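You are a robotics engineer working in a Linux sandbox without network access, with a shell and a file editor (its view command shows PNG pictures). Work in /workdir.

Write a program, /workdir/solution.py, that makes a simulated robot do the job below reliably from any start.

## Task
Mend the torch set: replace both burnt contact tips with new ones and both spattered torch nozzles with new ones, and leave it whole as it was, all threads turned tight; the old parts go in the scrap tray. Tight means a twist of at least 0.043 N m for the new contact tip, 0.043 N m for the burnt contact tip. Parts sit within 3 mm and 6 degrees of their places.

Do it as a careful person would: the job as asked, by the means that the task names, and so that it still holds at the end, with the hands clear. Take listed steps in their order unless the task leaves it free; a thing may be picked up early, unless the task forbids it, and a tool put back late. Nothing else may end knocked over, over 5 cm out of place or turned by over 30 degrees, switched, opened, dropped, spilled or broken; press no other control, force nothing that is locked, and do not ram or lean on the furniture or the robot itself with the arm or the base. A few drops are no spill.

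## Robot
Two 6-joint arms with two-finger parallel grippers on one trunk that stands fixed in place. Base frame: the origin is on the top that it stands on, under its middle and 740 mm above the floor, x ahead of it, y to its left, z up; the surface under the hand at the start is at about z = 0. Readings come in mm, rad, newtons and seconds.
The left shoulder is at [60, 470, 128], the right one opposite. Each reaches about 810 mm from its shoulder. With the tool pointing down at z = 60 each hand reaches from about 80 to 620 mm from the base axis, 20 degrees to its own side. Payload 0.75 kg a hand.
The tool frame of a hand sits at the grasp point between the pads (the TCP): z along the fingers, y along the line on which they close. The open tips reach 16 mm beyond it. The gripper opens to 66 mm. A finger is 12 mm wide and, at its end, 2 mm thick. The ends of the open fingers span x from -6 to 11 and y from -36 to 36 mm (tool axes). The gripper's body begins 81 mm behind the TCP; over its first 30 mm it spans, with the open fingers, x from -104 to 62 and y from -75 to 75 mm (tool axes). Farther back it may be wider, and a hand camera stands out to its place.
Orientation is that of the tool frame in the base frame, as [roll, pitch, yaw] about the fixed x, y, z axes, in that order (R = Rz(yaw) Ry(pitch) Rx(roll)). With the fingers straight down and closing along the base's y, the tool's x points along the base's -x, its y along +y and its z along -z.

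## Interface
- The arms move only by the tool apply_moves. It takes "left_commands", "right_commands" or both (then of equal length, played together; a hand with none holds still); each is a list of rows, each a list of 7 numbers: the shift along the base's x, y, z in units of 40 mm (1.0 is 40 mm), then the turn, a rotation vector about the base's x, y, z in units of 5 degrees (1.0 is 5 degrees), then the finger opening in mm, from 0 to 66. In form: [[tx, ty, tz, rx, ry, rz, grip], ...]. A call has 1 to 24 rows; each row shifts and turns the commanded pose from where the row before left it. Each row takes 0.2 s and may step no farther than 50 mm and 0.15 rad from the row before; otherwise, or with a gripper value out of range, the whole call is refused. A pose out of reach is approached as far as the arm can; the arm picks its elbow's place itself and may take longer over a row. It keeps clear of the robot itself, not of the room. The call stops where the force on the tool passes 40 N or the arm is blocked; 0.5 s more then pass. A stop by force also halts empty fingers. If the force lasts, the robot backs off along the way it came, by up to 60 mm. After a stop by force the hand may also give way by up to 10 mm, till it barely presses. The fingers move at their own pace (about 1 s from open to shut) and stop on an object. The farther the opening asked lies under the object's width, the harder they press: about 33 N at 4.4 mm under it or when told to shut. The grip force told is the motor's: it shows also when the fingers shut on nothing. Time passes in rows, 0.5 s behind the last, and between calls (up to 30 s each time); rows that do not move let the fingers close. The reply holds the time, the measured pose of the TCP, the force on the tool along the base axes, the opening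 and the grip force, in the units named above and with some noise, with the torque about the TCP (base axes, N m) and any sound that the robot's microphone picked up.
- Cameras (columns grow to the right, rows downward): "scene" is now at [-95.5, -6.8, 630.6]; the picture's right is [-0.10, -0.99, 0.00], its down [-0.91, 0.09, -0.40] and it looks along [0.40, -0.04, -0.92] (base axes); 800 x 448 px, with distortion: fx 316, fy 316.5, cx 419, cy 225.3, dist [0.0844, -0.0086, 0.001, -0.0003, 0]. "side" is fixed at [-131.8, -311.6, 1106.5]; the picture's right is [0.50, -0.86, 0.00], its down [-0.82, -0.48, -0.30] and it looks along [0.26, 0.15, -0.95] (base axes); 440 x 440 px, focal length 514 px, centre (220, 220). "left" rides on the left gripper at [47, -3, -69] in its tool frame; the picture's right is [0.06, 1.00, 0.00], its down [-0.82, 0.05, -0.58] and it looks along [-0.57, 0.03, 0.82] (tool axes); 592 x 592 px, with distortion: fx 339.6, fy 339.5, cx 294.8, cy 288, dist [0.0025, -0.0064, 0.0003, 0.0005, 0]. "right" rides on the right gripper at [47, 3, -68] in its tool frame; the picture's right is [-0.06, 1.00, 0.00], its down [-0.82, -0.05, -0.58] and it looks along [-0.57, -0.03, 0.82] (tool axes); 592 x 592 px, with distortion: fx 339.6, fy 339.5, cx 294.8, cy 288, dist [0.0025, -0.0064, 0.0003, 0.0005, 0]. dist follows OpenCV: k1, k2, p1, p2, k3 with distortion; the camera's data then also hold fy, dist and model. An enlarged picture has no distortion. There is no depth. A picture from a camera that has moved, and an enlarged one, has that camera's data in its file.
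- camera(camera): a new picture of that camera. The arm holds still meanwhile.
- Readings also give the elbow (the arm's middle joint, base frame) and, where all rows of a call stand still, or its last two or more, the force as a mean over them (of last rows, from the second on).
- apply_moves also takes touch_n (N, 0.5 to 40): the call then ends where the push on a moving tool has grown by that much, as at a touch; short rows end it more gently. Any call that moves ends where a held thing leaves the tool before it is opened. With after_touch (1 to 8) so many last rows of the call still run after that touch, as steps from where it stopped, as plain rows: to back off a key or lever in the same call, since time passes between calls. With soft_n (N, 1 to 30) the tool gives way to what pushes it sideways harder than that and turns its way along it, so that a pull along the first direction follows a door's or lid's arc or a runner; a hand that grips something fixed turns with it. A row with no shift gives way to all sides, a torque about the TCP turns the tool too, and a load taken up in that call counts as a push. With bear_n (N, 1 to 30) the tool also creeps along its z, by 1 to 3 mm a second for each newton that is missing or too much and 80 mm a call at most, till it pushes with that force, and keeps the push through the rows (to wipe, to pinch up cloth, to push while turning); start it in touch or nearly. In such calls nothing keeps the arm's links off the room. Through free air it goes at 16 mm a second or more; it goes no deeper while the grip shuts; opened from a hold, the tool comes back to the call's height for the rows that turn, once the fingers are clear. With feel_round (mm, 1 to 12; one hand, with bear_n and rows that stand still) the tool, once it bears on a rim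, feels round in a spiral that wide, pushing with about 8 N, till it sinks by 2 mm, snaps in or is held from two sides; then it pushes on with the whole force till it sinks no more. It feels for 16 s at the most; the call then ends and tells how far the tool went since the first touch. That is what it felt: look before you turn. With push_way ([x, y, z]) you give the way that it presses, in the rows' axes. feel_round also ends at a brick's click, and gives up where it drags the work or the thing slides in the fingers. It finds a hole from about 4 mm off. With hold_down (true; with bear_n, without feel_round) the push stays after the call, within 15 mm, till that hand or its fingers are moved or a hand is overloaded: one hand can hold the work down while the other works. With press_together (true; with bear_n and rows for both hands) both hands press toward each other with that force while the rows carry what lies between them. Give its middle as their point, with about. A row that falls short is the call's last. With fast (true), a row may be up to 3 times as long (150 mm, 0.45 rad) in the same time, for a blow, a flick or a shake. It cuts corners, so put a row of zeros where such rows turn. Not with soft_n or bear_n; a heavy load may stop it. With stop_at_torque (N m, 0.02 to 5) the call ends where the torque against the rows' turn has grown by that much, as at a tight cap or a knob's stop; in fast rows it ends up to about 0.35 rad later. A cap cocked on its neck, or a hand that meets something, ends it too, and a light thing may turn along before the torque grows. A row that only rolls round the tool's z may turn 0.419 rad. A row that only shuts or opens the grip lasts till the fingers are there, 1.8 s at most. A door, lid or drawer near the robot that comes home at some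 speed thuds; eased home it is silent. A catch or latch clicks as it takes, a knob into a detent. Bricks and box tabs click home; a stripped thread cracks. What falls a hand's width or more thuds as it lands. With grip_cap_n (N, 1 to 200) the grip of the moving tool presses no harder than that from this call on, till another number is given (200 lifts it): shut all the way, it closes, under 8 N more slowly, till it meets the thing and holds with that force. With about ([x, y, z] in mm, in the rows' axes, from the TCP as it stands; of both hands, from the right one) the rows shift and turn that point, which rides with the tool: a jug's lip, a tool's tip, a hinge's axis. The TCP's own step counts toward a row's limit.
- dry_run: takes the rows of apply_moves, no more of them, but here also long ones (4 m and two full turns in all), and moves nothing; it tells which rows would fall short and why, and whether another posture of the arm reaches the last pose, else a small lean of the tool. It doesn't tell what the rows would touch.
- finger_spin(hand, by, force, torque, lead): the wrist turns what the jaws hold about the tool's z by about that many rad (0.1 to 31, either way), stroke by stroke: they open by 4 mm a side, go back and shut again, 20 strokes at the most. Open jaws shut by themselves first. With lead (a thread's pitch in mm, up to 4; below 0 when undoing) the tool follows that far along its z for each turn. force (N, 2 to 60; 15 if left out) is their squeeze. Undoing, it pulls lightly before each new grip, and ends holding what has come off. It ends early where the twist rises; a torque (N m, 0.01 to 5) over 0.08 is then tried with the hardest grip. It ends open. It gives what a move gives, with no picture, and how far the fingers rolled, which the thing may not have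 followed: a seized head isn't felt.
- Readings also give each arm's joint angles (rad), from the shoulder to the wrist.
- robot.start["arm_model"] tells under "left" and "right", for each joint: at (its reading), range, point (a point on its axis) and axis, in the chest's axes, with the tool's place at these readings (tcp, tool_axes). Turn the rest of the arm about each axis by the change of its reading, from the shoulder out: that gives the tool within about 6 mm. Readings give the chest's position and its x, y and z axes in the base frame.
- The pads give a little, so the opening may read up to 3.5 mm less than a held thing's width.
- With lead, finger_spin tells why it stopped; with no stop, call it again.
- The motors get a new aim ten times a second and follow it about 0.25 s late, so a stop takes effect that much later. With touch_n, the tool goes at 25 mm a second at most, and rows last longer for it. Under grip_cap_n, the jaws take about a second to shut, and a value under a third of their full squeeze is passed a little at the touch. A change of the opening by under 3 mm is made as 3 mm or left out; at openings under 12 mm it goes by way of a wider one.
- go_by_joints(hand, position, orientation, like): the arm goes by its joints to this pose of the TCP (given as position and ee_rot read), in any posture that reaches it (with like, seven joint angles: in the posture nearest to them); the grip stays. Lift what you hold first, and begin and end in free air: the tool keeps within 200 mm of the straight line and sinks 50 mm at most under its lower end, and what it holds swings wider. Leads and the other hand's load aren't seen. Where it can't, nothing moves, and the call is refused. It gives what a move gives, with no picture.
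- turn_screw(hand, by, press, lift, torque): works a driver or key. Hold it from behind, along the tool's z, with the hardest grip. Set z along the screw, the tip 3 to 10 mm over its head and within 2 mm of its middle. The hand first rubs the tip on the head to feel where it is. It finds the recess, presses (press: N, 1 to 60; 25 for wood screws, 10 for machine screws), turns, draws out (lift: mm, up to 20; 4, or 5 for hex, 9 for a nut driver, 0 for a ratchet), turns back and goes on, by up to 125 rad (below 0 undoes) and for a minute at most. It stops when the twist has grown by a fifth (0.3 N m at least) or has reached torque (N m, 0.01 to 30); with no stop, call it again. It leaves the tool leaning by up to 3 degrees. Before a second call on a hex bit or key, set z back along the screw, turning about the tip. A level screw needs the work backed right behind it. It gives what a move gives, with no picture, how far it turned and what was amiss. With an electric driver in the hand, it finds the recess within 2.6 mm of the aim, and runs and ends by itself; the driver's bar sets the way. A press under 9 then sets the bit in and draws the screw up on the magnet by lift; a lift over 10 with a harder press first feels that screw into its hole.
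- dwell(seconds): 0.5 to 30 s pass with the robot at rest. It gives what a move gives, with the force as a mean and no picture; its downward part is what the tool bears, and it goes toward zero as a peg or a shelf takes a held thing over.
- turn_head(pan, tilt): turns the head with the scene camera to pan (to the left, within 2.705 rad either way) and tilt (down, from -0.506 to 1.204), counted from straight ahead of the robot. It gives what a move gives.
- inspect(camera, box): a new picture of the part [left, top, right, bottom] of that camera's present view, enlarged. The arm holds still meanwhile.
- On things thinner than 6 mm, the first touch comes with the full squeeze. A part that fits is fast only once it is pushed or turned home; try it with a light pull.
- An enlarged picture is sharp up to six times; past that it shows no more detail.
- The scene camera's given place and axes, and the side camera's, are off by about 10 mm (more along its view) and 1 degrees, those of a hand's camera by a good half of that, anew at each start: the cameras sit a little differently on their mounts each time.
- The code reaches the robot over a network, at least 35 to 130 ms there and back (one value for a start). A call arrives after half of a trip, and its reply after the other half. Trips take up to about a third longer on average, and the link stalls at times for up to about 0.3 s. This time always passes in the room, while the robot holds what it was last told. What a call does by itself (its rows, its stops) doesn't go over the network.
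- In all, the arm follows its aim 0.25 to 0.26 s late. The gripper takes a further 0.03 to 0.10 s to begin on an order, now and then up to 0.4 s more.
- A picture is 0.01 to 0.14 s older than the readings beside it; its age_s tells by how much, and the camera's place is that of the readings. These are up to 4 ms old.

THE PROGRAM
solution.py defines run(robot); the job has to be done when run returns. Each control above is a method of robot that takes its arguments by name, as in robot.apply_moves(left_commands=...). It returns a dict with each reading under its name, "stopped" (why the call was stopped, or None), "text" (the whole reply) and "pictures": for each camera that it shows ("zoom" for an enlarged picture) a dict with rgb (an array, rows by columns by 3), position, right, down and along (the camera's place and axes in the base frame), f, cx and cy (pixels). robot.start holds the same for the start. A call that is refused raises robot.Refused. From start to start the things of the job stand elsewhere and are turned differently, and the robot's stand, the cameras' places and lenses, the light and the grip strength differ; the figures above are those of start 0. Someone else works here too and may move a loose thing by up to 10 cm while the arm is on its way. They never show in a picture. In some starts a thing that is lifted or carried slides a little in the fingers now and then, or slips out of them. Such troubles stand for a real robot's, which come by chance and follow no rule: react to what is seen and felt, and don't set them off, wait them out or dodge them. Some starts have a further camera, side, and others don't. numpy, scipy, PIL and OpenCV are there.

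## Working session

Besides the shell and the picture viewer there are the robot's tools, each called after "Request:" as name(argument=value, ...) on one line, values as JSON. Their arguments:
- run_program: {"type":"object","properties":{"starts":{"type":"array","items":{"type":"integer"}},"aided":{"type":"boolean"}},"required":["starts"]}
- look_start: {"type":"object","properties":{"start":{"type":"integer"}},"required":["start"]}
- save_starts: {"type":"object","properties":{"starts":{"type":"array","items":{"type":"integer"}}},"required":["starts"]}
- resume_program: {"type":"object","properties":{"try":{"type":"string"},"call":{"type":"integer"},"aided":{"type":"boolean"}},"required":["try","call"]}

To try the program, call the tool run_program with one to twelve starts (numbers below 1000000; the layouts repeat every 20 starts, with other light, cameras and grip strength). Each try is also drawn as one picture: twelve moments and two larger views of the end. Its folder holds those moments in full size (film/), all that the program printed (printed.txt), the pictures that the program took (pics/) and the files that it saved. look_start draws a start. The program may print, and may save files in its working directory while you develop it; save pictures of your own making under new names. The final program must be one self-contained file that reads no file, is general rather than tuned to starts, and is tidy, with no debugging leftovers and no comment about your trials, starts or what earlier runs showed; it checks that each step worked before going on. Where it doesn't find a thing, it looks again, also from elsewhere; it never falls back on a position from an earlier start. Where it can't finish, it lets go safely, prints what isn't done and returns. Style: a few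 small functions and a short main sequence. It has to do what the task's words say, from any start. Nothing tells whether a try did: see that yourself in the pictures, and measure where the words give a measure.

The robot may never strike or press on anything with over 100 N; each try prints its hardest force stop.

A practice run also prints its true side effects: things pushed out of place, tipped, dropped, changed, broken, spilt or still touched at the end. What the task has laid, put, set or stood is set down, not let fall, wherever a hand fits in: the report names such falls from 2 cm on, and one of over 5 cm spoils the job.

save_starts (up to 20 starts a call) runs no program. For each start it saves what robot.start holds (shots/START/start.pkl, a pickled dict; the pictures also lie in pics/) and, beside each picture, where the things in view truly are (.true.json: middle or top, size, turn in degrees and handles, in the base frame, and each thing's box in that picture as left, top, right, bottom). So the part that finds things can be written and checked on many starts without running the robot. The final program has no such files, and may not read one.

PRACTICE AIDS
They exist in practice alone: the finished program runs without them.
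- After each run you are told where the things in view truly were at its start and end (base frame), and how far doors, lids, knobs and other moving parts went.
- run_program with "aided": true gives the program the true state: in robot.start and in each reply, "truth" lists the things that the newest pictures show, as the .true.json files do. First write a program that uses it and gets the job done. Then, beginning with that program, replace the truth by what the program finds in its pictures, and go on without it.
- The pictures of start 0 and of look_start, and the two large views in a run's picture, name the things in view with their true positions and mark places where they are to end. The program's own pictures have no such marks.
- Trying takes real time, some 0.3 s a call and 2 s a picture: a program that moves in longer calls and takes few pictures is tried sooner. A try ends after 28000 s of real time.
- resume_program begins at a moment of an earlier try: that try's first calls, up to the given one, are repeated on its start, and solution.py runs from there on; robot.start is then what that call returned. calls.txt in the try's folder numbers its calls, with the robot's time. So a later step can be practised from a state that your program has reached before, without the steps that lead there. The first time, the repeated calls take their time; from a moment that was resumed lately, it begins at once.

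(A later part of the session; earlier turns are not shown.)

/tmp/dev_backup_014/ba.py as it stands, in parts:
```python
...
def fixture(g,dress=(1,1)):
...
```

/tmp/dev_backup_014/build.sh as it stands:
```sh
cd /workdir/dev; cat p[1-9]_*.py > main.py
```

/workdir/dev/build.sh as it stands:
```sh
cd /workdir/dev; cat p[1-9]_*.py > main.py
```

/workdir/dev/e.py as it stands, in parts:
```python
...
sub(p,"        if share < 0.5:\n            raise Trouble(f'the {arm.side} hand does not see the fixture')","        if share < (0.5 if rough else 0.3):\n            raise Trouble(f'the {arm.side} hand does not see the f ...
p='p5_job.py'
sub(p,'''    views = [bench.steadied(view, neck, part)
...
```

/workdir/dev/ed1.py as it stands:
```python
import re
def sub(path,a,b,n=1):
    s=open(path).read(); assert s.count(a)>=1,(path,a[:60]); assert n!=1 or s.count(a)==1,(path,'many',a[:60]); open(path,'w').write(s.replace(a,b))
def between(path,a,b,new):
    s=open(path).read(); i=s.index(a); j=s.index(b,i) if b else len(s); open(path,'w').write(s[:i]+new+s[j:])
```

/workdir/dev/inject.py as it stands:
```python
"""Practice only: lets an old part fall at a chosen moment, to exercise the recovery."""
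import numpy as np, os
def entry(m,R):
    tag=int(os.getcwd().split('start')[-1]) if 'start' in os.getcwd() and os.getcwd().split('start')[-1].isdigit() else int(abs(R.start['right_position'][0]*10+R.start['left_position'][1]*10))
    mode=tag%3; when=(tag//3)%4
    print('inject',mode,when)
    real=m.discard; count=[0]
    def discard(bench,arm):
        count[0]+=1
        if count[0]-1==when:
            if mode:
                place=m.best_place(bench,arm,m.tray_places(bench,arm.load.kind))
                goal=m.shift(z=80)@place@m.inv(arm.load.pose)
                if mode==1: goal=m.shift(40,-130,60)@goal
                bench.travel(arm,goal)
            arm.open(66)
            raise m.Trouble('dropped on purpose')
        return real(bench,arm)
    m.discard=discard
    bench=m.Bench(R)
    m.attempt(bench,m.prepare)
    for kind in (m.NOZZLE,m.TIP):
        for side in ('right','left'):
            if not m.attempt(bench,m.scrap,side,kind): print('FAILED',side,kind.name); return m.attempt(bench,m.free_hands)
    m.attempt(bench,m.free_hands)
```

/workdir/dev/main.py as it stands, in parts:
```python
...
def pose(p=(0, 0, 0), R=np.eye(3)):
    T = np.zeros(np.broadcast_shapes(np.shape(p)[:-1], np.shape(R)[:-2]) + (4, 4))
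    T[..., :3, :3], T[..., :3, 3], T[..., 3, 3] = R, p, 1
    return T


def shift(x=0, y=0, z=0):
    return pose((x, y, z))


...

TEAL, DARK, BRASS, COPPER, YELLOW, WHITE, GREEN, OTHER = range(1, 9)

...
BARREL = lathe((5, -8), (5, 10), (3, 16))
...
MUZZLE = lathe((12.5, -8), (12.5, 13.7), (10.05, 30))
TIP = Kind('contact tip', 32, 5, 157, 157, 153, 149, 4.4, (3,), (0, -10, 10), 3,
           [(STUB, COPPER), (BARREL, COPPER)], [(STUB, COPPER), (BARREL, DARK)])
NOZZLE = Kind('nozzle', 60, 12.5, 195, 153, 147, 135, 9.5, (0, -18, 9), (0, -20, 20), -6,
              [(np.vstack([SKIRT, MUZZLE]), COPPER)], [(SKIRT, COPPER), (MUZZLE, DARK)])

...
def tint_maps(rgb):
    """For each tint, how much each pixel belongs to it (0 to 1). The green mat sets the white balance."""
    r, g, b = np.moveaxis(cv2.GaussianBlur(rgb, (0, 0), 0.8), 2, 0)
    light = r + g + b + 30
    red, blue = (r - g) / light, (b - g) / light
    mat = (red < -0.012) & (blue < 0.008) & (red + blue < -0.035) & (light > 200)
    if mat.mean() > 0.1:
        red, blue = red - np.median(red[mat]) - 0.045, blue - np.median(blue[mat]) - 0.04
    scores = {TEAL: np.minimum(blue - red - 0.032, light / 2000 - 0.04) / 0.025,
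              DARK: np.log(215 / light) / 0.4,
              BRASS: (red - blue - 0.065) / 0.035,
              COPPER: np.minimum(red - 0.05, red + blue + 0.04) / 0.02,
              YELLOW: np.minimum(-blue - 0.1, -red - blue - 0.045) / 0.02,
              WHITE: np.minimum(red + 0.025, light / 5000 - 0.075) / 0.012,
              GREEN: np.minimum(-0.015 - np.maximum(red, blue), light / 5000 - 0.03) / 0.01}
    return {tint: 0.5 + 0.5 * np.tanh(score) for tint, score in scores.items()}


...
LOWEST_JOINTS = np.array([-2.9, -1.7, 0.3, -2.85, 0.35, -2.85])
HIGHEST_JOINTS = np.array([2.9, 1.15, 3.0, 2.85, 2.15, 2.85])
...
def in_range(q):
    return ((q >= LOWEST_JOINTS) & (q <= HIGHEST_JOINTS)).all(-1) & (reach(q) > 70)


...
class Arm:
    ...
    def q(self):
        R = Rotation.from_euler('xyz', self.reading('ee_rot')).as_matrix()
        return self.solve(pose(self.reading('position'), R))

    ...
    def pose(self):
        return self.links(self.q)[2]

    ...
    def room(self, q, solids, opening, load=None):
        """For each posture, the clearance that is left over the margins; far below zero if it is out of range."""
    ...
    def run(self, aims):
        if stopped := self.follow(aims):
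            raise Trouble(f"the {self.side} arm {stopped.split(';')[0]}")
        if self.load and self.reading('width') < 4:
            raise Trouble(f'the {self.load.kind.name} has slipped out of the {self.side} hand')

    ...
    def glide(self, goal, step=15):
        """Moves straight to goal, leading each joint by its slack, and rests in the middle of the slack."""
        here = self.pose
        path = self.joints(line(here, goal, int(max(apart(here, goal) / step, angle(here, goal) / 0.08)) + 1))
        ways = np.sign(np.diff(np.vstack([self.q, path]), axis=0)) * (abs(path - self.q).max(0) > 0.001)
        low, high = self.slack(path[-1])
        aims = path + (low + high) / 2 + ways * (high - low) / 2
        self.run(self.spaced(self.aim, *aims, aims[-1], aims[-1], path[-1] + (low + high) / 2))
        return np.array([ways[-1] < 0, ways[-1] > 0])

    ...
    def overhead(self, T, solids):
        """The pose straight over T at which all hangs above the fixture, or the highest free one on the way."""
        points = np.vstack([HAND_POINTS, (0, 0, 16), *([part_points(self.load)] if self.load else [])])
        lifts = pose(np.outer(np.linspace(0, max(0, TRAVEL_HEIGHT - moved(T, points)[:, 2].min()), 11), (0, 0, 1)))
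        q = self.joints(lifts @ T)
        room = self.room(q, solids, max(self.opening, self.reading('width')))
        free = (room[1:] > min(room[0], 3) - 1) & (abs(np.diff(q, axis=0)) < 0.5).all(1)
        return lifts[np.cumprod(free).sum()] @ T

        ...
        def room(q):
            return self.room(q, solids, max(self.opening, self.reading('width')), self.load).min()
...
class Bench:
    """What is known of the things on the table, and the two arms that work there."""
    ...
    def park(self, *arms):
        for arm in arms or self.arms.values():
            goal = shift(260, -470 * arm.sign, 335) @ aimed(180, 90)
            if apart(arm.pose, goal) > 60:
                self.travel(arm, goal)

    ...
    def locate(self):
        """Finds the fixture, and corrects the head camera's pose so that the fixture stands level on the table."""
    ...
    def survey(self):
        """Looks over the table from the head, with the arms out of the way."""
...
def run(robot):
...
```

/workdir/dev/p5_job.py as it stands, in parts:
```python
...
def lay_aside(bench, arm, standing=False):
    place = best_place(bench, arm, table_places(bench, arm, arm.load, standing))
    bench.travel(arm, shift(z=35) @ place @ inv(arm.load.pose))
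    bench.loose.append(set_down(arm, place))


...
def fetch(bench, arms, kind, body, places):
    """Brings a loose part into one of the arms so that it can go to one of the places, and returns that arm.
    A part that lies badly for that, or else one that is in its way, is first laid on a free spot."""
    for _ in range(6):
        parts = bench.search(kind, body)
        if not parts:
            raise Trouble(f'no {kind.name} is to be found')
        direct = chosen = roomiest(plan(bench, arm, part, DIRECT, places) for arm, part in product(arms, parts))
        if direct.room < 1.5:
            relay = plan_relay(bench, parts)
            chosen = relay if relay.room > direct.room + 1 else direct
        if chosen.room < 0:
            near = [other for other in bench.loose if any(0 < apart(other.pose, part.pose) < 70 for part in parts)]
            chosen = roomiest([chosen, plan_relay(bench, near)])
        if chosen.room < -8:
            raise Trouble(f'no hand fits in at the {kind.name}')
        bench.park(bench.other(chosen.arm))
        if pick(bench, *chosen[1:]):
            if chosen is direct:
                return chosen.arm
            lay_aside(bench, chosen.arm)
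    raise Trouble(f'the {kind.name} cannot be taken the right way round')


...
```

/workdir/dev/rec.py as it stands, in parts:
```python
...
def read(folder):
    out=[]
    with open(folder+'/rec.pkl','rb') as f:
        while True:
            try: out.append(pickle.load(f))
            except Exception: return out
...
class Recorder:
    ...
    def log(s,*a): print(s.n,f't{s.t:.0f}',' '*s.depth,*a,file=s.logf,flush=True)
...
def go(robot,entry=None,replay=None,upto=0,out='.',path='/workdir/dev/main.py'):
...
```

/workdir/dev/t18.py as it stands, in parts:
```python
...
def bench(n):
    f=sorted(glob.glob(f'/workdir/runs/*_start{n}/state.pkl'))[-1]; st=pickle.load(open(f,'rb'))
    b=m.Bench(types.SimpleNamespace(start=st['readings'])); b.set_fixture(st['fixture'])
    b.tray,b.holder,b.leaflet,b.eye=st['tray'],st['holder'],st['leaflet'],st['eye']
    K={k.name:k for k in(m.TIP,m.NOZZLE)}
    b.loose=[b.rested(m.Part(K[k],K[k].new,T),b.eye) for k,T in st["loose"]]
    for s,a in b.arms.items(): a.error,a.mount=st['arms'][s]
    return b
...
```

View /workdir/dev/m.png

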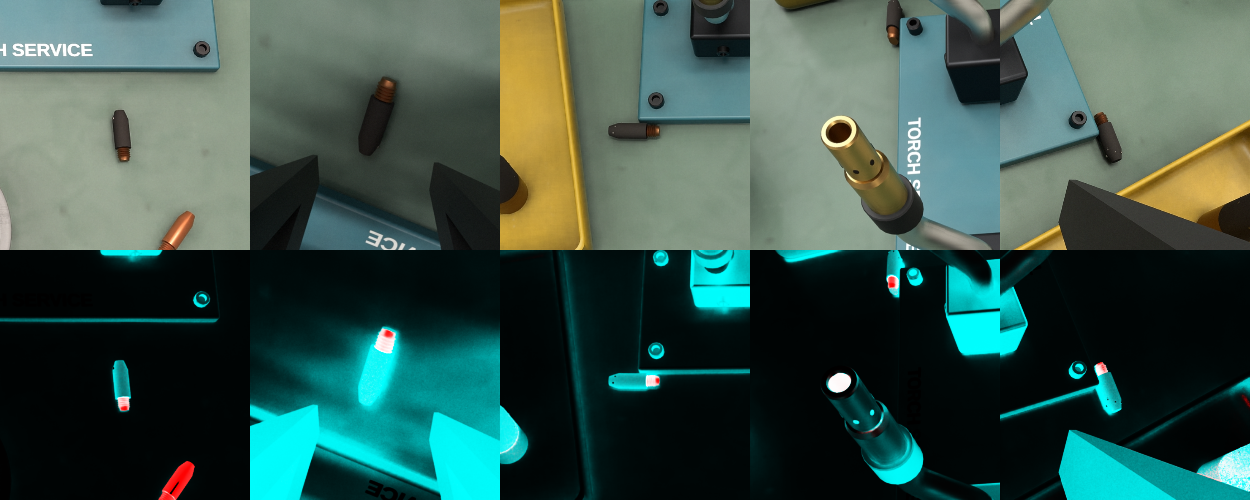

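```bash
cd /workdir/dev; cp main.py main_025.py; cat > e1.py <<'E'
from ed1 import sub, between
sub('p1_shapes.py','TEAL, DARK, BRASS, COPPER, YELLOW, WHITE, GREEN, OTHER = range(1, 9)','TEAL, DARK, BURNT, BRASS, COPPER, YELLOW, WHITE, GREEN, OTHER = range(1, 10)')
sub('p1_shapes.py','(BARREL, DARK)','(BARREL, BURNT)')
sub('p1_shapes.py','(MUZZLE, DARK)','(MUZZLE, BURNT)')
sub('p2_see.py','''              BRASS: (red''','''              BURNT: np.minimum(np.log(240 / light) / 0.4, (red + 0.012) / 0.015),
              BRASS: (red''')
sub('p3_arms.py','''        free = (room[1:] > min(room[0], 3) - 1) & (abs(np.diff(q, axis=0)) < 0.5).all(1)''','''        free = (room[1:] > min(room[0], 3) - 1) & in_range(q[1:]) & (abs(np.diff(q, axis=0)) < 0.5).all(1)''')
sub('p3_arms.py','''        ways = np.sign(''','''        path = path.clip(LOWEST_JOINTS - 0.03, HIGHEST_JOINTS + 0.03)
        ways = np.sign(''')
E
python3 e1.py; sh build.sh; python3 - <<'E'
import rec,numpy as np
s=rec.read('/workdir/runs/025_start133')[0][2]
for side in ('left','right'):
    a=s['arm_model'][side]
    print([ (j['range']) for j in a['joints']] if 'joints' in a else a)
E
cat > t56.py <<'E'
"""shares of the fits with old parts in them, old code against new, on recorded pictures"""
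import rec,sys,numpy as np,glob,os
from multiprocessing import Pool
def one(a):
    folder,path,upto=a; out=[]
    def entry(m,R):
        f=m.fit
        def fit(views,body,T,*a,**k):
            r=f(views,body,T,*a,**k); out.append((R.n,r[1],r[0][:3,3]))
            if R.n>upto: raise rec.Done
            return r
        m.fit=fit; m.run(R)
    d=f'/workdir/dev/tmp/{os.getpid()}'; os.makedirs(d,exist_ok=True)
    rec.go(None,entry,folder,10**6,d,path); return out
if __name__=='__main__':
    fs=sorted(glob.glob('/workdir/runs/025_start*'))
    with Pool(6) as p:
        A=p.map(one,[(f,'/workdir/dev/main_025.py',260) for f in fs]); B=p.map(one,[(f,'/workdir/dev/main.py',260) for f in fs])
    for f,a,b in zip(fs,A,B):
        k=[(x,y) for x,y in zip(a,b) if x[0]==y[0] and x[1]>0.3 and abs(x[1]-y[1])>1e-3]
        d=np.array([y[1]-x[1] for x,y in k]); e=np.array([np.linalg.norm(x[2]-y[2]) for x,y in k])
        print(f[-8:],len(a),len(b),len(k),d.mean().round(3),d.min().round(2),d.max().round(2),np.percentile(e,[50,90,100]).round(2))
E
nproc; time python3 t56.py
```

```text
{'at': [0.00052, -0.3187, 0.0, 1.51477, 0.00035, 1.95233, 0.0014], 'range': [[-3.05433, 3.05433], [-1.81514, 1.22173], [0.0, 0.0], [0.03491, 3.10669], [-3.05433, 3.05433], [-1.8326, 2.19911], [-3.05433, 3.05433]], 'point': [[60.0, 470.0, -48.0], [60.0, 470.0, 0.0], [60.0, 470.0, 0.0], [22.6, 470.0, 303.6], [208.7, 469.9, 376.8], [301.8, 469.9, 413.4], [301.0, 469.9, 308.7]], 'axis': [[0.0, 0.0, -1.0], [0.0005, 1.0, 0.0], [0.0, 0.0, 0.0], [0.0005, 1.0, 0.0], [-0.9306, 0.0005, -0.366], [0.0006, 1.0, -0.0003], [0.0068, 0.0003, 1.0]], 'slides': [False, False, False, False, False, False, False], 'tcp': [300.5, 469.8, 213.7], 'tool_axes': [[-1.0, -0.0016, 0.006], [-0.0016, 1.0, -0.0003], [-0.006, -0.0003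, -1.0]]}
{'at': [0.86097, 0.0939, 0.0, 1.05505, -0.00175, 2.00119, 0.85835], 'range': [[-3.05433, 3.05433], [-1.81514, 1.22173], [0.0, 0.0], [0.03491, 3.10669], [-3.05433, 3.05433], [-1.8326, 2.19911], [-3.05433, 3.05433]], 'point': [[60.0, -470.0, -48.0], [60.0, -470.0, 0.0], [60.0, -470.0, 0.0], [117.0, -403.7, 293.1], [235.9, -265.3, 375.0], [295.4, -196.1, 415.9], [294.9, -196.9, 311.2]], 'axis': [[0.0, 0.0, 1.0], [-0.7584, 0.6517, 0.0], [0.0, 0.0, 0.0], [-0.7584, 0.6517, 0.0], [0.5946, 0.692, 0.4094], [-0.758, 0.6523, -0.0015], [-0.0045, -0.0075, -1.0]], 'slides': [False, False, False, False, False, False, False], 'tcp': [294.5, -197.6, 216.2], 'tool_axes': [[-1.0, -0.0011, 0.0037], [-0.0012, 1.0, -0.0075], [-0.0037, -0.0075, -1.0]]}
2
scrap: the left hand does not get to the nozzle
start120 61 58 28 -0.009 -0.05 0.03 [0.2 0.8 0.9]
start122 61 61 22 0.005 -0.02 0.03 [0.2 0.7 0.9]
start124 75 39 13 -0.084 -0.65 0.03 [ 0.5 20.6 27.1]
start125 61 21 11 0.009 -0.01 0.08 [0.4 1.5 2. ]
start126 61 34 21 -0.023 -0.15 0.03 [5.1 5.5 5.8]
start127 60 21 11 0.007 -0.01 0.02 [0.3 0.8 1. ]
start128 81 44 18 -0.149 -0.82 0.04 [  0.6 427.1 436.4]
start129 61 21 17 0.007 -0.02 0.07 [5.7 6.1 6.4]
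start130 61 46 25 -0.001 -0.15 0.15 [6.  6.2 6.4]
start131 71 34 17 -0.0 -0.03 0.03 [0.1 0.4 0.7]
start133 61 46 26 -0.015 -0.15 0.04 [2.7 2.9 3.1]
start151 61 34 21 -0.003 -0.02 0.03 [0.1 0.4 0.6]
real	4m5.977s
user	7m49.848s
sys	0m10.922s
```

```bash
cd /workdir/dev; cat > t57.py <<'E'
"""locate + survey on recorded pictures: the loose parts relative to the fixture against the truth"""
import rec,sys,numpy as np,glob,os
from multiprocessing import Pool
def one(a):
    folder,path=a; out={}
    def entry(m,R):
        b=m.Bench(R); f=m.clearest; sh=[]
        def cl(x):
            r=f(x); sh.append(r[1]); return r
        m.clearest=cl
        b.locate(); out['share']=sh[-1]; b.survey()
        tr=R.start['truth']
        old=np.array([t['centre'] for t in tr if t['name'].startswith('spattered')]).mean(0); new=np.array([t['centre'] for t in tr if t['name'].startswith('new')])
        e=[]
        for p in b.loose:
            d=(p.pose[:2,3]-b.fixture[:2,3])-(new[:,:2]-old[:2]); e.append(np.linalg.norm(d,axis=1).min())
        out['e']=e; out['eye']=b.eye[:3,3]-b.fixture[:3,3]
    d=f'/workdir/dev/tmp/{os.getpid()}'; os.makedirs(d,exist_ok=True)
    rec.go(None,entry,folder,10**6,d,path); return out
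if __name__=='__main__':
    fs=sorted(glob.glob('/workdir/runs/025_start*')+glob.glob('/workdir/runs/024_start*'))
    with Pool(2) as p:
        A=p.map(one,[(f,'/workdir/dev/main_025.py') for f in fs]); B=p.map(one,[(f,'/workdir/dev/main.py') for f in fs])
    for f,a,b in zip(fs,A,B):
        if 'e' in a and 'e' in b: print(f[-8:],round(a['share'],2),round(b['share'],2),np.round(a['e'],1),np.round(b['e'],1),np.round(a['eye']-b['eye'],1))
        else: print(f[-8:],a,b)
E
time python3 t57.py
```

```text
start100 0.82 0.82 [0.5 1.2 1.3 1.5] [0.5 1.1 1.1 1.5] [-0.1 -0.  -0.1]
start101 0.85 0.85 [0.9 0.2 1.3 0.5] [0.8 0.2 1.5 0.5] [-0.1 -0.  -0.1]
start102 0.84 0.85 [1.  2.9 2.9 2.6] [1.  2.9 2.9 2.6] [-0. -0. -0.]
start103 0.85 0.86 [0.2 0.6 0.9] [0.2 0.6 0.9] [-0.1 -0.  -0.1]
start111 0.79 0.81 [0.8 2.6 1.7 3.2] [0.8 2.6 1.7 3.1] [ 0.2 -0.   0.1]
start112 0.81 0.82 [2.3 1.5 1.1 1.4] [2.3 1.5 1.1 1.6] [ 0. -0. -0.]
start114 0.8 0.8 [0.4 1.  0.6 0.7] [0.4 1.  0.6 0.7] [-0.1  0.  -0. ]
start115 0.8 0.84 [2.  2.9 2.2 0.2] [2.4 3.1 2.3 0.2] [-0.1 -0.1 -0.2]
start116 {'share': np.float64(0.7401574803149606), 'e': [np.float64(0.9947244842728798), np.float64(0.6987791299681753), np.float64(1.5453066688667965), np.float64(1.1152334078449764)], 'eye': array([-242.1,   58.1,  635.8])} {'share': np.float64(0.8070987654320988)}
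start117 0.81 0.8 [0.4 0.5 0.7 1.3] [0.4 0.5 0.7 1.3] [-0. -0. -0.]
start118 0.86 0.86 [0.2 0.4 0.2 0.9] [0.2 0.3 0.2 0.9] [-0.1  0.  -0.1]
start119 0.85 0.84 [0.6 0.1 2.  1.1] [0.6 0.1 2.1 1. ] [-0.  0. -0.]
start120 0.82 0.83 [0.8 1.2 1.4 0.5] [0.8 1.2 1.5 0.9] [-0.  -0.1 -0. ]
start122 0.86 0.87 [1.1 3.5 3.  3.7] [1.1 3.5 3.  3.7] [-0.1  0.  -0.1]
start124 0.82 0.84 [1.5 1.8 1.3 1.1] [1.4 1.7 1.3 1.1] [ 0.2 -0.1  0.1]
start125 0.82 0.82 [0.6 0.5 0.6 0.8] [0.6 0.5 0.6 0.8] [-0.1 -0.  -0.1]
start126 0.78 0.8 [1.3 1.9 1.1 1.6] [1.3 1.8 1.5 1.3] [ 4.6 -2.1  2.5]
start127 0.81 0.82 [0.8 0.5 1.6 0.4] [0.9 0.4 1.6 0.4] [-0.1 -0.  -0.1]
start128 0.85 0.86 [0.9 2.1 0.5 2.2] [0.9 2.1 0.5 2.2] [-0.1 -0.  -0. ]
start129 0.76 0.83 [4.8 2.8 2.  2.1] [4.1 2.4 1.7 2.2] [5.7 0.4 3.4]
start130 0.82 0.87 [3.4 0.6 3.1 1.5] [3.1 0.3 3.  1.9] [5.8 1.1 3.4]
start131 0.82 0.83 [0.9 2.2 1.6 2.9] [0.9 2.1 1.5 2.8] [ 0. -0. -0.]
start133 0.8 0.84 [1.4 0.5 0.5 0.7] [1.5 0.6 0.4 0.7] [ 2.6 -0.2  1.6]
start151 0.81 0.82 [1.2 3.  0.6 1.5] [1.3 3.  0.6 1.5] [ 0. -0.  0.]
real	1m25.086s
user	2m24.319s
sys	0m4.486s
```

```bash
cd /workdir/runs; grep " plan \|TROUBLE\|> pick\|> lay" 026_start61/log.txt | head -50 | cut -c1-170
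```

```text
46 t60   plan room 4.4 left [ 198.  -125.9  135. ] toolz [ 0.2 -0.5 -0.8] w 25.0 o 41 skew 0 cost 0.0
61 t88   TROUBLE scrap dropped on purpose
76 t99   plan room -1.8 left [322.2  -1.3  12.6] toolz [ 0.3  0.1 -0.9] w 25.0 o 40 skew 15 cost 1.9
76 t99   plan room 0.0 left [322.2  -1.3  12.6] toolz [ 0.3  0.3 -0.9] w 25.0 o 30 skew 0 cost 3.1
76 t99   plan room 0.9 right [322.2  -1.3  12.6] toolz [ 0.3  0.3 -0.9] w 25.0 o 30 skew 0 cost 3.1
76 t99   > pick 
88 t132   > lay_aside 
120 t153   plan room -6.9 left [100.   60.   12.5] toolz [ 0.1 -0.4 -0.9] w 25.0 o 35 skew 0 cost 1.0
133 t153   plan room -6.9 left [100.   60.   12.5] toolz [ 0.1 -0.4 -0.9] w 25.0 o 35 skew 0 cost 1.0
134 t153   plan room 4.2 right [100.   60.   12.5] toolz [-0.  0. -1.] w 25.0 o 35 skew 0 cost 0.0
134 t153   > pick 
140 t177   plan none
140 t177   plan none
141 t177   plan room 4.2 right [111.6  72.6  10.9] toolz [-0.  0. -1.] w 25.0 o 35 skew 0 cost 0.0
141 t177   > pick 
153 t205   > lay_aside 
166 t226   plan none
166 t226   plan none
167 t226   plan room 4.2 right [100.   60.   12.5] toolz [-0.  0. -1.] w 25.0 o 35 skew 0 cost 0.0
167 t226   > pick 
182 t260   > lay_aside 
195 t281   plan none
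195 t281   plan none
196 t281   plan room 4.2 right [100.   60.   12.5] toolz [-0.  0. -1.] w 25.0 o 35 skew 0 cost 0.0
196 t281   > pick 
210 t312   > lay_aside 
223 t333   plan none
223 t333   plan none
224 t333   plan room 4.2 right [100.   60.   12.5] toolz [-0.  0. -1.] w 25.0 o 35 skew 0 cost 0.0
224 t333   > pick 
240 t368   > lay_aside 
253 t389   TROUBLE scrap the nozzle cannot be taken the right way round
271 t404   plan room 3.9 left [100.3  59.8  11.7] toolz [ 0. -0. -1.] w 25.0 o 40 skew 15 cost 0.5
271 t404   > pick 
310 t471   plan room 4.5 left [196.1  24.1 135. ] toolz [-0.2 -0.3 -0.9] w 25.0 o 41 skew 0 cost 0.0
379 t598   plan room 4.4 left [ 198.  -125.9  153. ] toolz [ 0.  -0.6 -0.8] w 10 o 26 skew 0 cost 0.0
445 t712   plan room 4.5 left [196.1  24.1 153. ] toolz [-0.2 -0.3 -0.9] w 10 o 26 skew 0 cost 0.0
```

```bash
cd /workdir/dev; cat > e1.py <<'E'
from ed1 import sub, between
sub('p5_job.py','''            lay_aside(bench, chosen.arm)
''','''            lay_aside(bench, chosen.arm)
            bench.park()
''')
sub('inject.py',"goal=m.shift(40,-130,60)@goal","goal=m.shift(0,-130,0)@goal")
E
python3 e1.py; sh build.sh
```

```text
(no output)
```

Request:
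run_program(starts=[61,66,67,85,69,70,79,81], aided=true)

```text
start 61: the program ran to its end; ended at 545 s after 340 calls; force stops 0; side effects: none; picture: runs/027_start61/film.png
truly, at the start (base frame, mm): new contact tip middle [133.0, -221.0, 5.0], turned 129.0 degrees; new torch nozzle middle [103.0, -16.0, 13.0], turned -114.0 degrees; new contact tip middle [21.0, -317.0, 5.0], turned -45.0 degrees; new torch nozzle middle [274.0, -13.0, 12.0], turned -23.0 degrees; burnt contact tip middle [197.0, 15.0, 149.0], turned -90.0 degrees; burnt contact tip middle [197.0, -135.0, 149.0], turned -90.0 degrees; spattered torch nozzle middle [197.0, 15.0, 135.0], turned -90.0 degrees; spattered torch nozzle middle [197.0, -135.0, 135.0], turned -90.0 degrees; scrap tray top [177.0, 222.0, 4.0], turned -88.0 degrees; tripod work light middle [149.0, 856.0, -40.0], turned 90.0 degrees; scrap tray middle [177.0, 222.0, 15.0], turned -88.0 degrees
truly, at the end (base frame, mm): new contact tip middle [133.0, -221.0, 5.0], turned 129.0 degrees; new torch nozzle middle [103.0, -16.0, 13.0], turned -114.0 degrees; new contact tip middle [21.0, -317.0, 5.0], turned -45.0 degrees; new torch nozzle middle [274.0, -13.0, 12.0], turned -23.0 degrees; burnt contact tip middle [138.0, 219.0, 20.0], turned 44.0 degrees; burnt contact tip middle [228.0, 268.0, 20.0], turned 5.0 degrees; spattered torch nozzle middle [141.0, 174.0, 34.0], turned -122.0 degrees; spattered torch nozzle middle [230.0, 221.0, 34.0], turned -54.0 degrees; scrap tray top [177.0, 222.0, 4.0], turned -88.0 degrees; tripod work light middle [149.0, 856.0, -40.0], turned 90.0 degrees; scrap tray middle [177.0, 222.0, 15.0], turned -88.0 degrees
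inject 1 0
scrap: dropped on purpose

start 66: the program ran to its end; ended at 517 s after 327 calls; force stops 0; side effects: none; picture: runs/027_start66/film.png
truly, at the start (base frame, mm): new contact tip middle [173.0, -243.0, 5.0], turned 24.0 degrees; new torch nozzle middle [222.0, -142.0, 13.0], turned 9.0 degrees; new contact tip middle [3.0, -153.0, 5.0], turned 142.0 degrees; new torch nozzle middle [241.0, -54.0, 13.0], turned 178.0 degrees; burnt contact tip middle [147.0, 15.0, 149.0], turned -90.0 degrees; burnt contact tip middle [147.0, -135.0, 149.0], turned -90.0 degrees; spattered torch nozzle middle [147.0, 15.0, 135.0], turned -90.0 degrees; spattered torch nozzle middle [147.0, -135.0, 135.0], turned -90.0 degrees; scrap tray top [120.0, 234.0, 4.0], turned -80.0 degrees; torch neck leaflet middle [415.0, -98.0, 133.0], turned -81.0 degrees; tripod work light middle [99.0, 856.0, -40.0], turned 90.0 degrees
truly, at the end (base frame, mm): new contact tip middle [173.0, -243.0, 5.0], turned 24.0 degrees; new torch nozzle middle [222.0, -142.0, 13.0], turned 9.0 degrees; new contact tip middle [3.0, -153.0, 5.0], turned 142.0 degrees; new torch nozzle middle [241.0, -54.0, 13.0], turned 178.0 degrees; burnt contact tip middle [81.0, 225.0, 20.0], turned 15.0 degrees; burnt contact tip middle [90.0, 181.0, 20.0], turned -50.0 degrees; spattered torch nozzle middle [135.0, 191.0, 34.0], turned -88.0 degrees; spattered torch nozzle middle [170.0, 241.0, 34.0], turned -120.0 degrees; scrap tray top [120.0, 234.0, 4.0], turned -80.0 degrees; tripod work light middle [99.0, 856.0, -40.0], turned 90.0 degrees; scrap tray middle [120.0, 234.0, 15.0], turned -80.0 degrees
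inject 0 2
scrap: dropped on purpose

start 67: the program ran to its end; ended at 489 s after 307 calls; force stops 0; side effects: none; picture: runs/027_start67/film.png
truly, at the start (base frame, mm): new contact tip middle [107.0, -135.0, 5.0], turned -86.0 degrees; new torch nozzle middle [40.0, -166.0, 13.0], turned 66.0 degrees; new contact tip middle [31.0, -299.0, 5.0], turned -2.0 degrees; new torch nozzle middle [32.0, -237.0, 13.0], turned -161.0 degrees; burnt contact tip middle [197.0, 65.0, 149.0], turned -90.0 degrees; burnt contact tip middle [197.0, -85.0, 149.0], turned -90.0 degrees; spattered torch nozzle middle [197.0, 65.0, 135.0], turned -90.0 degrees; spattered torch nozzle middle [197.0, -85.0, 135.0], turned -90.0 degrees; scrap tray top [141.0, 252.0, 4.0], turned -80.0 degrees; scrap tray middle [141.0, 252.0, 15.0], turned -80.0 degrees
truly, at the end (base frame, mm): new contact tip middle [107.0, -135.0, 5.0], turned -86.0 degrees; new torch nozzle middle [40.0, -166.0, 13.0], turned 66.0 degrees; new contact tip middle [31.0, -299.0, 5.0], turned -2.0 degrees; new torch nozzle middle [32.0, -237.0, 13.0], turned -161.0 degrees; burnt contact tip middle [101.0, 242.0, 20.0], turned 10.0 degrees; burnt contact tip middle [196.0, 216.0, 9.0], turned 29.0 degrees; spattered torch nozzle middle [109.0, 198.0, 34.0], turned -121.0 degrees; spattered torch nozzle middle [185.0, 260.0, 34.0], turned -150.0 degrees; scrap tray top [141.0, 252.0, 4.0], turned -80.0 degrees; scrap tray middle [141.0, 252.0, 15.0], turned -80.0 degrees; tripod work light middle [149.0, 906.0, -40.0], turned 90.0 degrees
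inject 1 2
scrap: dropped on purpose

start 85: the program ran to its end; ended at 483 s after 294 calls; force stops 1, the hardest at 49 N; side effects: none; picture: runs/027_start85/film.png
truly, at the start (base frame, mm): new contact tip middle [21.0, -193.0, 5.0], turned 165.0 degrees; new torch nozzle middle [188.0, -84.0, 22.0], turned -75.0 degrees; new contact tip middle [257.0, -277.0, 5.0], turned 17.0 degrees; new torch nozzle middle [59.0, -113.0, 13.0], turned 109.0 degrees; burnt contact tip middle [147.0, 15.0, 149.0], turned -90.0 degrees; burnt contact tip middle [147.0, -135.0, 149.0], turned -90.0 degrees; spattered torch nozzle middle [147.0, 15.0, 135.0], turned -90.0 degrees; spattered torch nozzle middle [147.0, -135.0, 135.0], turned -90.0 degrees; scrap tray top [146.0, 272.0, 4.0], turned -72.0 degrees; scrap tray middle [146.0, 272.0, 15.0], turned -72.0 degrees; tripod work light middle [99.0, 856.0, -40.0], turned 90.0 degrees
truly, at the end (base frame, mm): new contact tip middle [21.0, -193.0, 5.0], turned 165.0 degrees; new torch nozzle middle [188.0, -84.0, 22.0], turned -75.0 degrees; new contact tip middle [257.0, -277.0, 5.0], turned 17.0 degrees; new torch nozzle middle [59.0, -113.0, 13.0], turned 109.0 degrees; burnt contact tip middle [164.0, 229.0, 20.0], turned 43.0 degrees; burnt contact tip middle [107.0, 257.0, 20.0], turned 69.0 degrees; spattered torch nozzle middle [120.0, 215.0, 34.0], turned 32.0 degrees; spattered torch nozzle middle [193.0, 286.0, 34.0], turned 122.0 degrees; scrap tray top [146.0, 272.0, 4.0], turned -72.0 degrees; scrap tray middle [146.0, 272.0, 15.0], turned -72.0 degrees; tripod work light middle [99.0, 856.0, -40.0], turned 90.0 degrees
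inject 1 0
scrap: the left arm stopped in row 12 (left hand): the force on the tool passed its limit at 49 N (the readings are from after the stop)

start 69: the program ran to its end; ended at 501 s after 327 calls; force stops 0; side effects: none; picture: runs/027_start69/film.png
truly, at the start (base frame, mm): new contact tip middle [252.0, -215.0, 5.0], turned 119.0 degrees; new torch nozzle middle [93.0, -136.0, 13.0], turned -180.0 degrees; new contact tip middle [117.0, -78.0, 5.0], turned -180.0 degrees; new torch nozzle middle [52.0, -255.0, 13.0], turned -124.0 degrees; burnt contact tip middle [197.0, 65.0, 149.0], turned -90.0 degrees; burnt contact tip middle [197.0, -85.0, 149.0], turned -90.0 degrees; spattered torch nozzle middle [197.0, 65.0, 135.0], turned -90.0 degrees; spattered torch nozzle middle [197.0, -85.0, 135.0], turned -90.0 degrees; scrap tray top [162.0, 258.0, 4.0], turned -81.0 degrees; torch neck leaflet middle [441.0, -105.0, 133.0], turned -103.0 degrees; scrap tray middle [162.0, 258.0, 15.0], turned -81.0 degrees
truly, at the end (base frame, mm): new contact tip middle [252.0, -215.0, 5.0], turned 119.0 degrees; new torch nozzle middle [93.0, -136.0, 13.0], turned -180.0 degrees; new contact tip middle [117.0, -78.0, 5.0], turned -180.0 degrees; new torch nozzle middle [52.0, -255.0, 13.0], turned -124.0 degrees; burnt contact tip middle [126.0, 252.0, 9.0], turned 90.0 degrees; burnt contact tip middle [133.0, 209.0, 20.0], turned 93.0 degrees; spattered torch nozzle middle [220.0, 223.0, 34.0], turned -90.0 degrees; spattered torch nozzle middle [169.0, 260.0, 34.0], turned -149.0 degrees; scrap tray top [162.0, 258.0, 4.0], turned -81.0 degrees; scrap tray middle [162.0, 258.0, 15.0], turned -81.0 degrees; tripod work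 light middle [149.0, 906.0, -40.0], turned 90.0 degrees
inject 0 3
scrap: dropped on purpose

start 70: the program ran to its end; ended at 653 s after 438 calls; force stops 4, the hardest at 51 N; side effects: none; picture: runs/027_start70/film.png
truly, at the start (base frame, mm): new contact tip middle [277.0, -208.0, 5.0], turned 136.0 degrees; new torch nozzle middle [48.0, -102.0, 13.0], turned 86.0 degrees; new contact tip middle [315.0, -75.0, 5.0], turned -60.0 degrees; new torch nozzle middle [211.0, 26.0, 23.0], turned 88.0 degrees; burnt contact tip middle [197.0, 115.0, 149.0], turned -90.0 degrees; burnt contact tip middle [197.0, -35.0, 149.0], turned -90.0 degrees; spattered torch nozzle middle [197.0, 115.0, 135.0], turned -90.0 degrees; spattered torch nozzle middle [197.0, -35.0, 135.0], turned -90.0 degrees; scrap tray top [118.0, 263.0, 4.0], turned -61.0 degrees; torch neck leaflet middle [442.0, -22.0, 133.0], turned -90.0 degrees; scrap tray middle [118.0, 263.0, 15.0], turned -61.0 degrees
truly, at the end (base frame, mm): new contact tip middle [277.0, -208.0, 5.0], turned 136.0 degrees; new torch nozzle middle [48.0, -102.0, 13.0], turned 86.0 degrees; new contact tip middle [315.0, -75.0, 5.0], turned -60.0 degrees; new torch nozzle middle [211.0, 26.0, 23.0], turned 88.0 degrees; burnt contact tip middle [110.0, 209.0, 9.0], turned -30.0 degrees; burnt contact tip middle [87.0, 247.0, 20.0], turned 130.0 degrees; spattered torch nozzle middle [149.0, 230.0, 34.0], turned 0.0 degrees; spattered torch nozzle middle [166.0, 291.0, 34.0], turned -118.0 degrees; scrap tray top [118.0, 266.0, 4.0], turned -60.0 degrees; scrap tray middle [118.0, 266.0, 15.0], turned -60.0 degrees
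inject 1 3
scrap: the left arm stopped in row 11 (left hand): the held thing left the tool
scrap: the left arm stopped in row 4 (left hand): the force on the tool passed its limit at 51 N (the readings are from after the stop)
scrap: the left arm stopped in row 4 (left hand): the force on the tool passed its limit at 51 N (the readings are from after the stop)
scrap: the left arm stopped in row 4 (left hand): the force on the tool passed its limit at 50 N (the readings are from after the stop)
scrap: the left arm stopped in row 4 (left hand): the force on the tool passed its limit at 49 N (the readings are from after the stop)
scrap: dropped on purpose

start 79: the program ran to its end; ended at 376 s after 343 calls; force stops 0; side effects: none; picture: runs/027_start79/film.png
truly, at the start (base frame, mm): new contact tip middle [206.0, -350.0, 5.0], turned 17.0 degrees; new torch nozzle middle [142.0, -58.0, 23.0], turned -50.0 degrees; new contact tip middle [165.0, -197.0, 5.0], turned -91.0 degrees; new torch nozzle middle [122.0, -170.0, 23.0], turned -2.0 degrees; burnt contact tip middle [147.0, 15.0, 149.0], turned -90.0 degrees; burnt contact tip middle [147.0, -135.0, 149.0], turned -90.0 degrees; spattered torch nozzle middle [147.0, 15.0, 135.0], turned -90.0 degrees; spattered torch nozzle middle [147.0, -135.0, 135.0], turned -90.0 degrees; scrap tray top [106.0, 256.0, 4.0], turned -79.0 degrees; scrap tray middle [106.0, 256.0, 15.0], turned -79.0 degrees; tripod work light middle [99.0, 856.0, -40.0], turned 90.0 degrees
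truly, at the end (base frame, mm): new contact tip middle [206.0, -350.0, 5.0], turned 17.0 degrees; new torch nozzle middle [142.0, -58.0, 23.0], turned -50.0 degrees; new contact tip middle [165.0, -197.0, 5.0], turned -91.0 degrees; new torch nozzle middle [122.0, -170.0, 23.0], turned -2.0 degrees; burnt contact tip middle [147.0, 15.0, 149.0], turned -90.0 degrees; burnt contact tip middle [71.0, 4.0, 5.0], turned -134.0 degrees; spattered torch nozzle middle [122.0, 214.0, 34.0], turned 31.0 degrees; spattered torch nozzle middle [159.0, 264.0, 34.0], turned 121.0 degrees; scrap tray top [106.0, 256.0, 4.0], turned -79.0 degrees; tripod work light middle [99.0, 856.0, -40.0], turned 90.0 degrees; scrap tray middle [106.0, 256.0, 15.0], turned -79.0 degrees
inject 1 2
scrap: dropped on purpose
scrap: the contact tip is no longer where it was
scrap: no hand fits in at the contact tip
scrap: no hand fits in at the contact tip
scrap: no hand fits in at the contact tip
scrap: no hand fits in at the contact tip
FAILED right contact tip

start 81: the program ran to its end; ended at 485 s after 310 calls; force stops 0; side effects: none; picture: runs/027_start81/film.png
truly, at the start (base frame, mm): new contact tip middle [133.0, -221.0, 5.0], turned 129.0 degrees; new torch nozzle middle [103.0, -16.0, 13.0], turned -115.0 degrees; new contact tip middle [21.0, -317.0, 5.0], turned -45.0 degrees; new torch nozzle middle [274.0, -13.0, 12.0], turned -23.0 degrees; burnt contact tip middle [197.0, 15.0, 149.0], turned -90.0 degrees; burnt contact tip middle [197.0, -135.0, 149.0], turned -90.0 degrees; spattered torch nozzle middle [197.0, 15.0, 135.0], turned -90.0 degrees; spattered torch nozzle middle [197.0, -135.0, 135.0], turned -90.0 degrees; scrap tray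 top [177.0, 222.0, 4.0], turned -88.0 degrees; torch neck leaflet middle [424.0, 66.0, 133.0], turned -85.0 degrees; tripod work light middle [149.0, 856.0, -40.0], turned 90.0 degrees; scrap tray middle [177.0, 222.0, 15.0], turned -88.0 degrees
truly, at the end (base frame, mm): new contact tip middle [133.0, -221.0, 5.0], turned 129.0 degrees; new torch nozzle middle [103.0, -16.0, 13.0], turned -115.0 degrees; new contact tip middle [21.0, -317.0, 5.0], turned -45.0 degrees; new torch nozzle middle [274.0, -13.0, 12.0], turned -23.0 degrees; burnt contact tip middle [230.0, 178.0, 9.0], turned 91.0 degrees; burnt contact tip middle [227.0, 269.0, 20.0], turned 6.0 degrees; spattered torch nozzle middle [138.0, 174.0, 34.0], turned -120.0 degrees; spattered torch nozzle middle [232.0, 223.0, 34.0], turned -28.0 degrees; scrap tray top [177.0, 222.0, 4.0], turned -88.0 degrees; tripod work light middle [149.0, 856.0, -40.0], turned 90.0 degrees; scrap tray middle [177.0, 222.0, 15.0], turned -88.0 degrees
inject 0 3
scrap: dropped on purpose
```

```bash
cd /workdir/runs; grep " plan \|TROUBLE\|> pick\|> lay\|> search" 027_start79/log.txt | head -30 | cut -c1-170; echo; grep -B4 "STOP.*limit\|left the tool" 027_start85/log.txt 027_start70/log.txt -h | grep -v " fit " | cut -c1-150 | head -24
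```

```text
47 t60   plan room 4.4 left [ 150.  -142.5  135. ] toolz [-0.5 -0.6 -0.6] w 25.0 o 41 skew 0 cost 0.0
85 t125   plan room 4.4 left [150.4   7.5 135. ] toolz [-0.2 -0.3 -0.9] w 25.0 o 41 skew 0 cost 0.0
158 t254   plan room 4.3 left [ 150.  -142.5  153. ] toolz [-0.  -0.6 -0.8] w 10 o 26 skew 0 cost 0.0
175 t289   TROUBLE scrap dropped on purpose
189 t301   > search 
191 t301   > search 
193 t301   plan none
195 t301   plan room 2.4 left [41.9 56.   4.6] toolz [-0.2 -0.2 -1. ] w 32 o 42 skew 0 cost 0.8
205 t301   plan none
205 t301   > pick 
210 t319    TROUBLE pick the contact tip is no longer where it was
224 t332   > search 
226 t332   > search 
236 t332   plan none
243 t332   plan none
249 t332   plan none
249 t332   TROUBLE scrap no hand fits in at the contact tip
257 t344   > search 
259 t344   > search 
267 t344   plan none
273 t344   plan none
280 t344   plan none
280 t344   TROUBLE scrap no hand fits in at the contact tip
288 t355   > search 
290 t355   > search 
299 t355   plan none
305 t355   plan none
311 t355   plan none
311 t355   TROUBLE scrap no hand fits in at the contact tip
319 t365   > search 

54 t79    shut w 23.3 f 32.4 p [ 137.4 -131.   128.3]
55 t83    TEXT heard: pop
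55 t83    glide l [ 137.6 -131.3  223.9] miss [ 0.1  0.5 -1.5] 0.3 dq [ 0.  1.  1.  2.  3. -3.] F [0.4, -1.2, -0.2]
55 t83   > travel left [177.6 152.8 107.9] z [ 0.1  0.8 -0.6] q [-1.4  0.5  1.4  0.3  1.9  0.4]
56 t87    STOP stopped in row 12 (left hand): the force on the tool passed its limit at 49 N (the readings are from after the stop); the commanded pos
--
51 t68   > grab 
53 t72    glide l [190.  -28.8 159.1] miss [-0.6  0.5  0.2] 0.2 dq [-1. -4.  7.  0. -5. -0.] F [-0.1, -1.1, 1.0]
54 t74    glide l [193.2 -37.5 133.7] miss [ 0.   1.4 -3.1] 0.5 dq [ 1.  3.  4. -1.  2.  1.] F [0.7, 0.1, -1.8]
55 t76    shut w 23.8 f 32.6 p [192.3 -36.3 130.9]
56 t79    STOP stopped in row 11 (left hand): the held thing left the tool; the commanded pose is now the measured one
56 t79    TEXT heard: pop
57 t79    TROUBLE glide the left arm stopped in row 11 (left hand): the held thing left the tool
--
77 t107    glide l [192.5 -28.4 139.8] miss [-0.7  1.6 -2.4] 0.4 dq [-1. -1.  8.  1. -1.  2.] F [0.2, -1.9, 0.6]
78 t108    glide l [192.5 -28.4 139.8] miss [-0.6  0.4 -0.6] 0.3 dq [-1. -0.  2. -1.  0. -5.] F [0.4, -2.3, 0.3]
79 t111    glide l [192.6 -37.6 114.4] miss [-1.4  0.2 -1.2] 0.4 dq [-2.  3. -2. -2.  6. -0.] F [0.1, 0.7, -1.0]
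80 t112    shut w 22.7 f 32.7 p [192.2 -37.5 113.4]
81 t113    STOP stopped in row 4 (left hand): the force on the tool passed its limit at 51 N (the readings are from after the stop); the commanded pos
--
106 t147    glide l [187.7 -30.1 139.8] miss [ 0.6 -0.2  1.7] 0.4 dq [ 0. -4.  2.  3. -4. -4.] F [0.8, -1.2, 0.3]
107 t149    glide l [187.7 -30.1 139.8] miss [0.2 0.6 0.3] 0.3 dq [ 1. -1. -1. -1.  4. -3.] F [0.6, 0.3, 0.6]
108 t151    glide l [193.7 -37.2 114.4] miss [ 0.1  1.5 -0.2] 0.4 dq [-0. -1.  1.  3.  6. -4.] F [0.9, 0.2, -0.9]
109 t152    shut w 22.7 f 33.3 p [192.5 -36.7 114.5]
```

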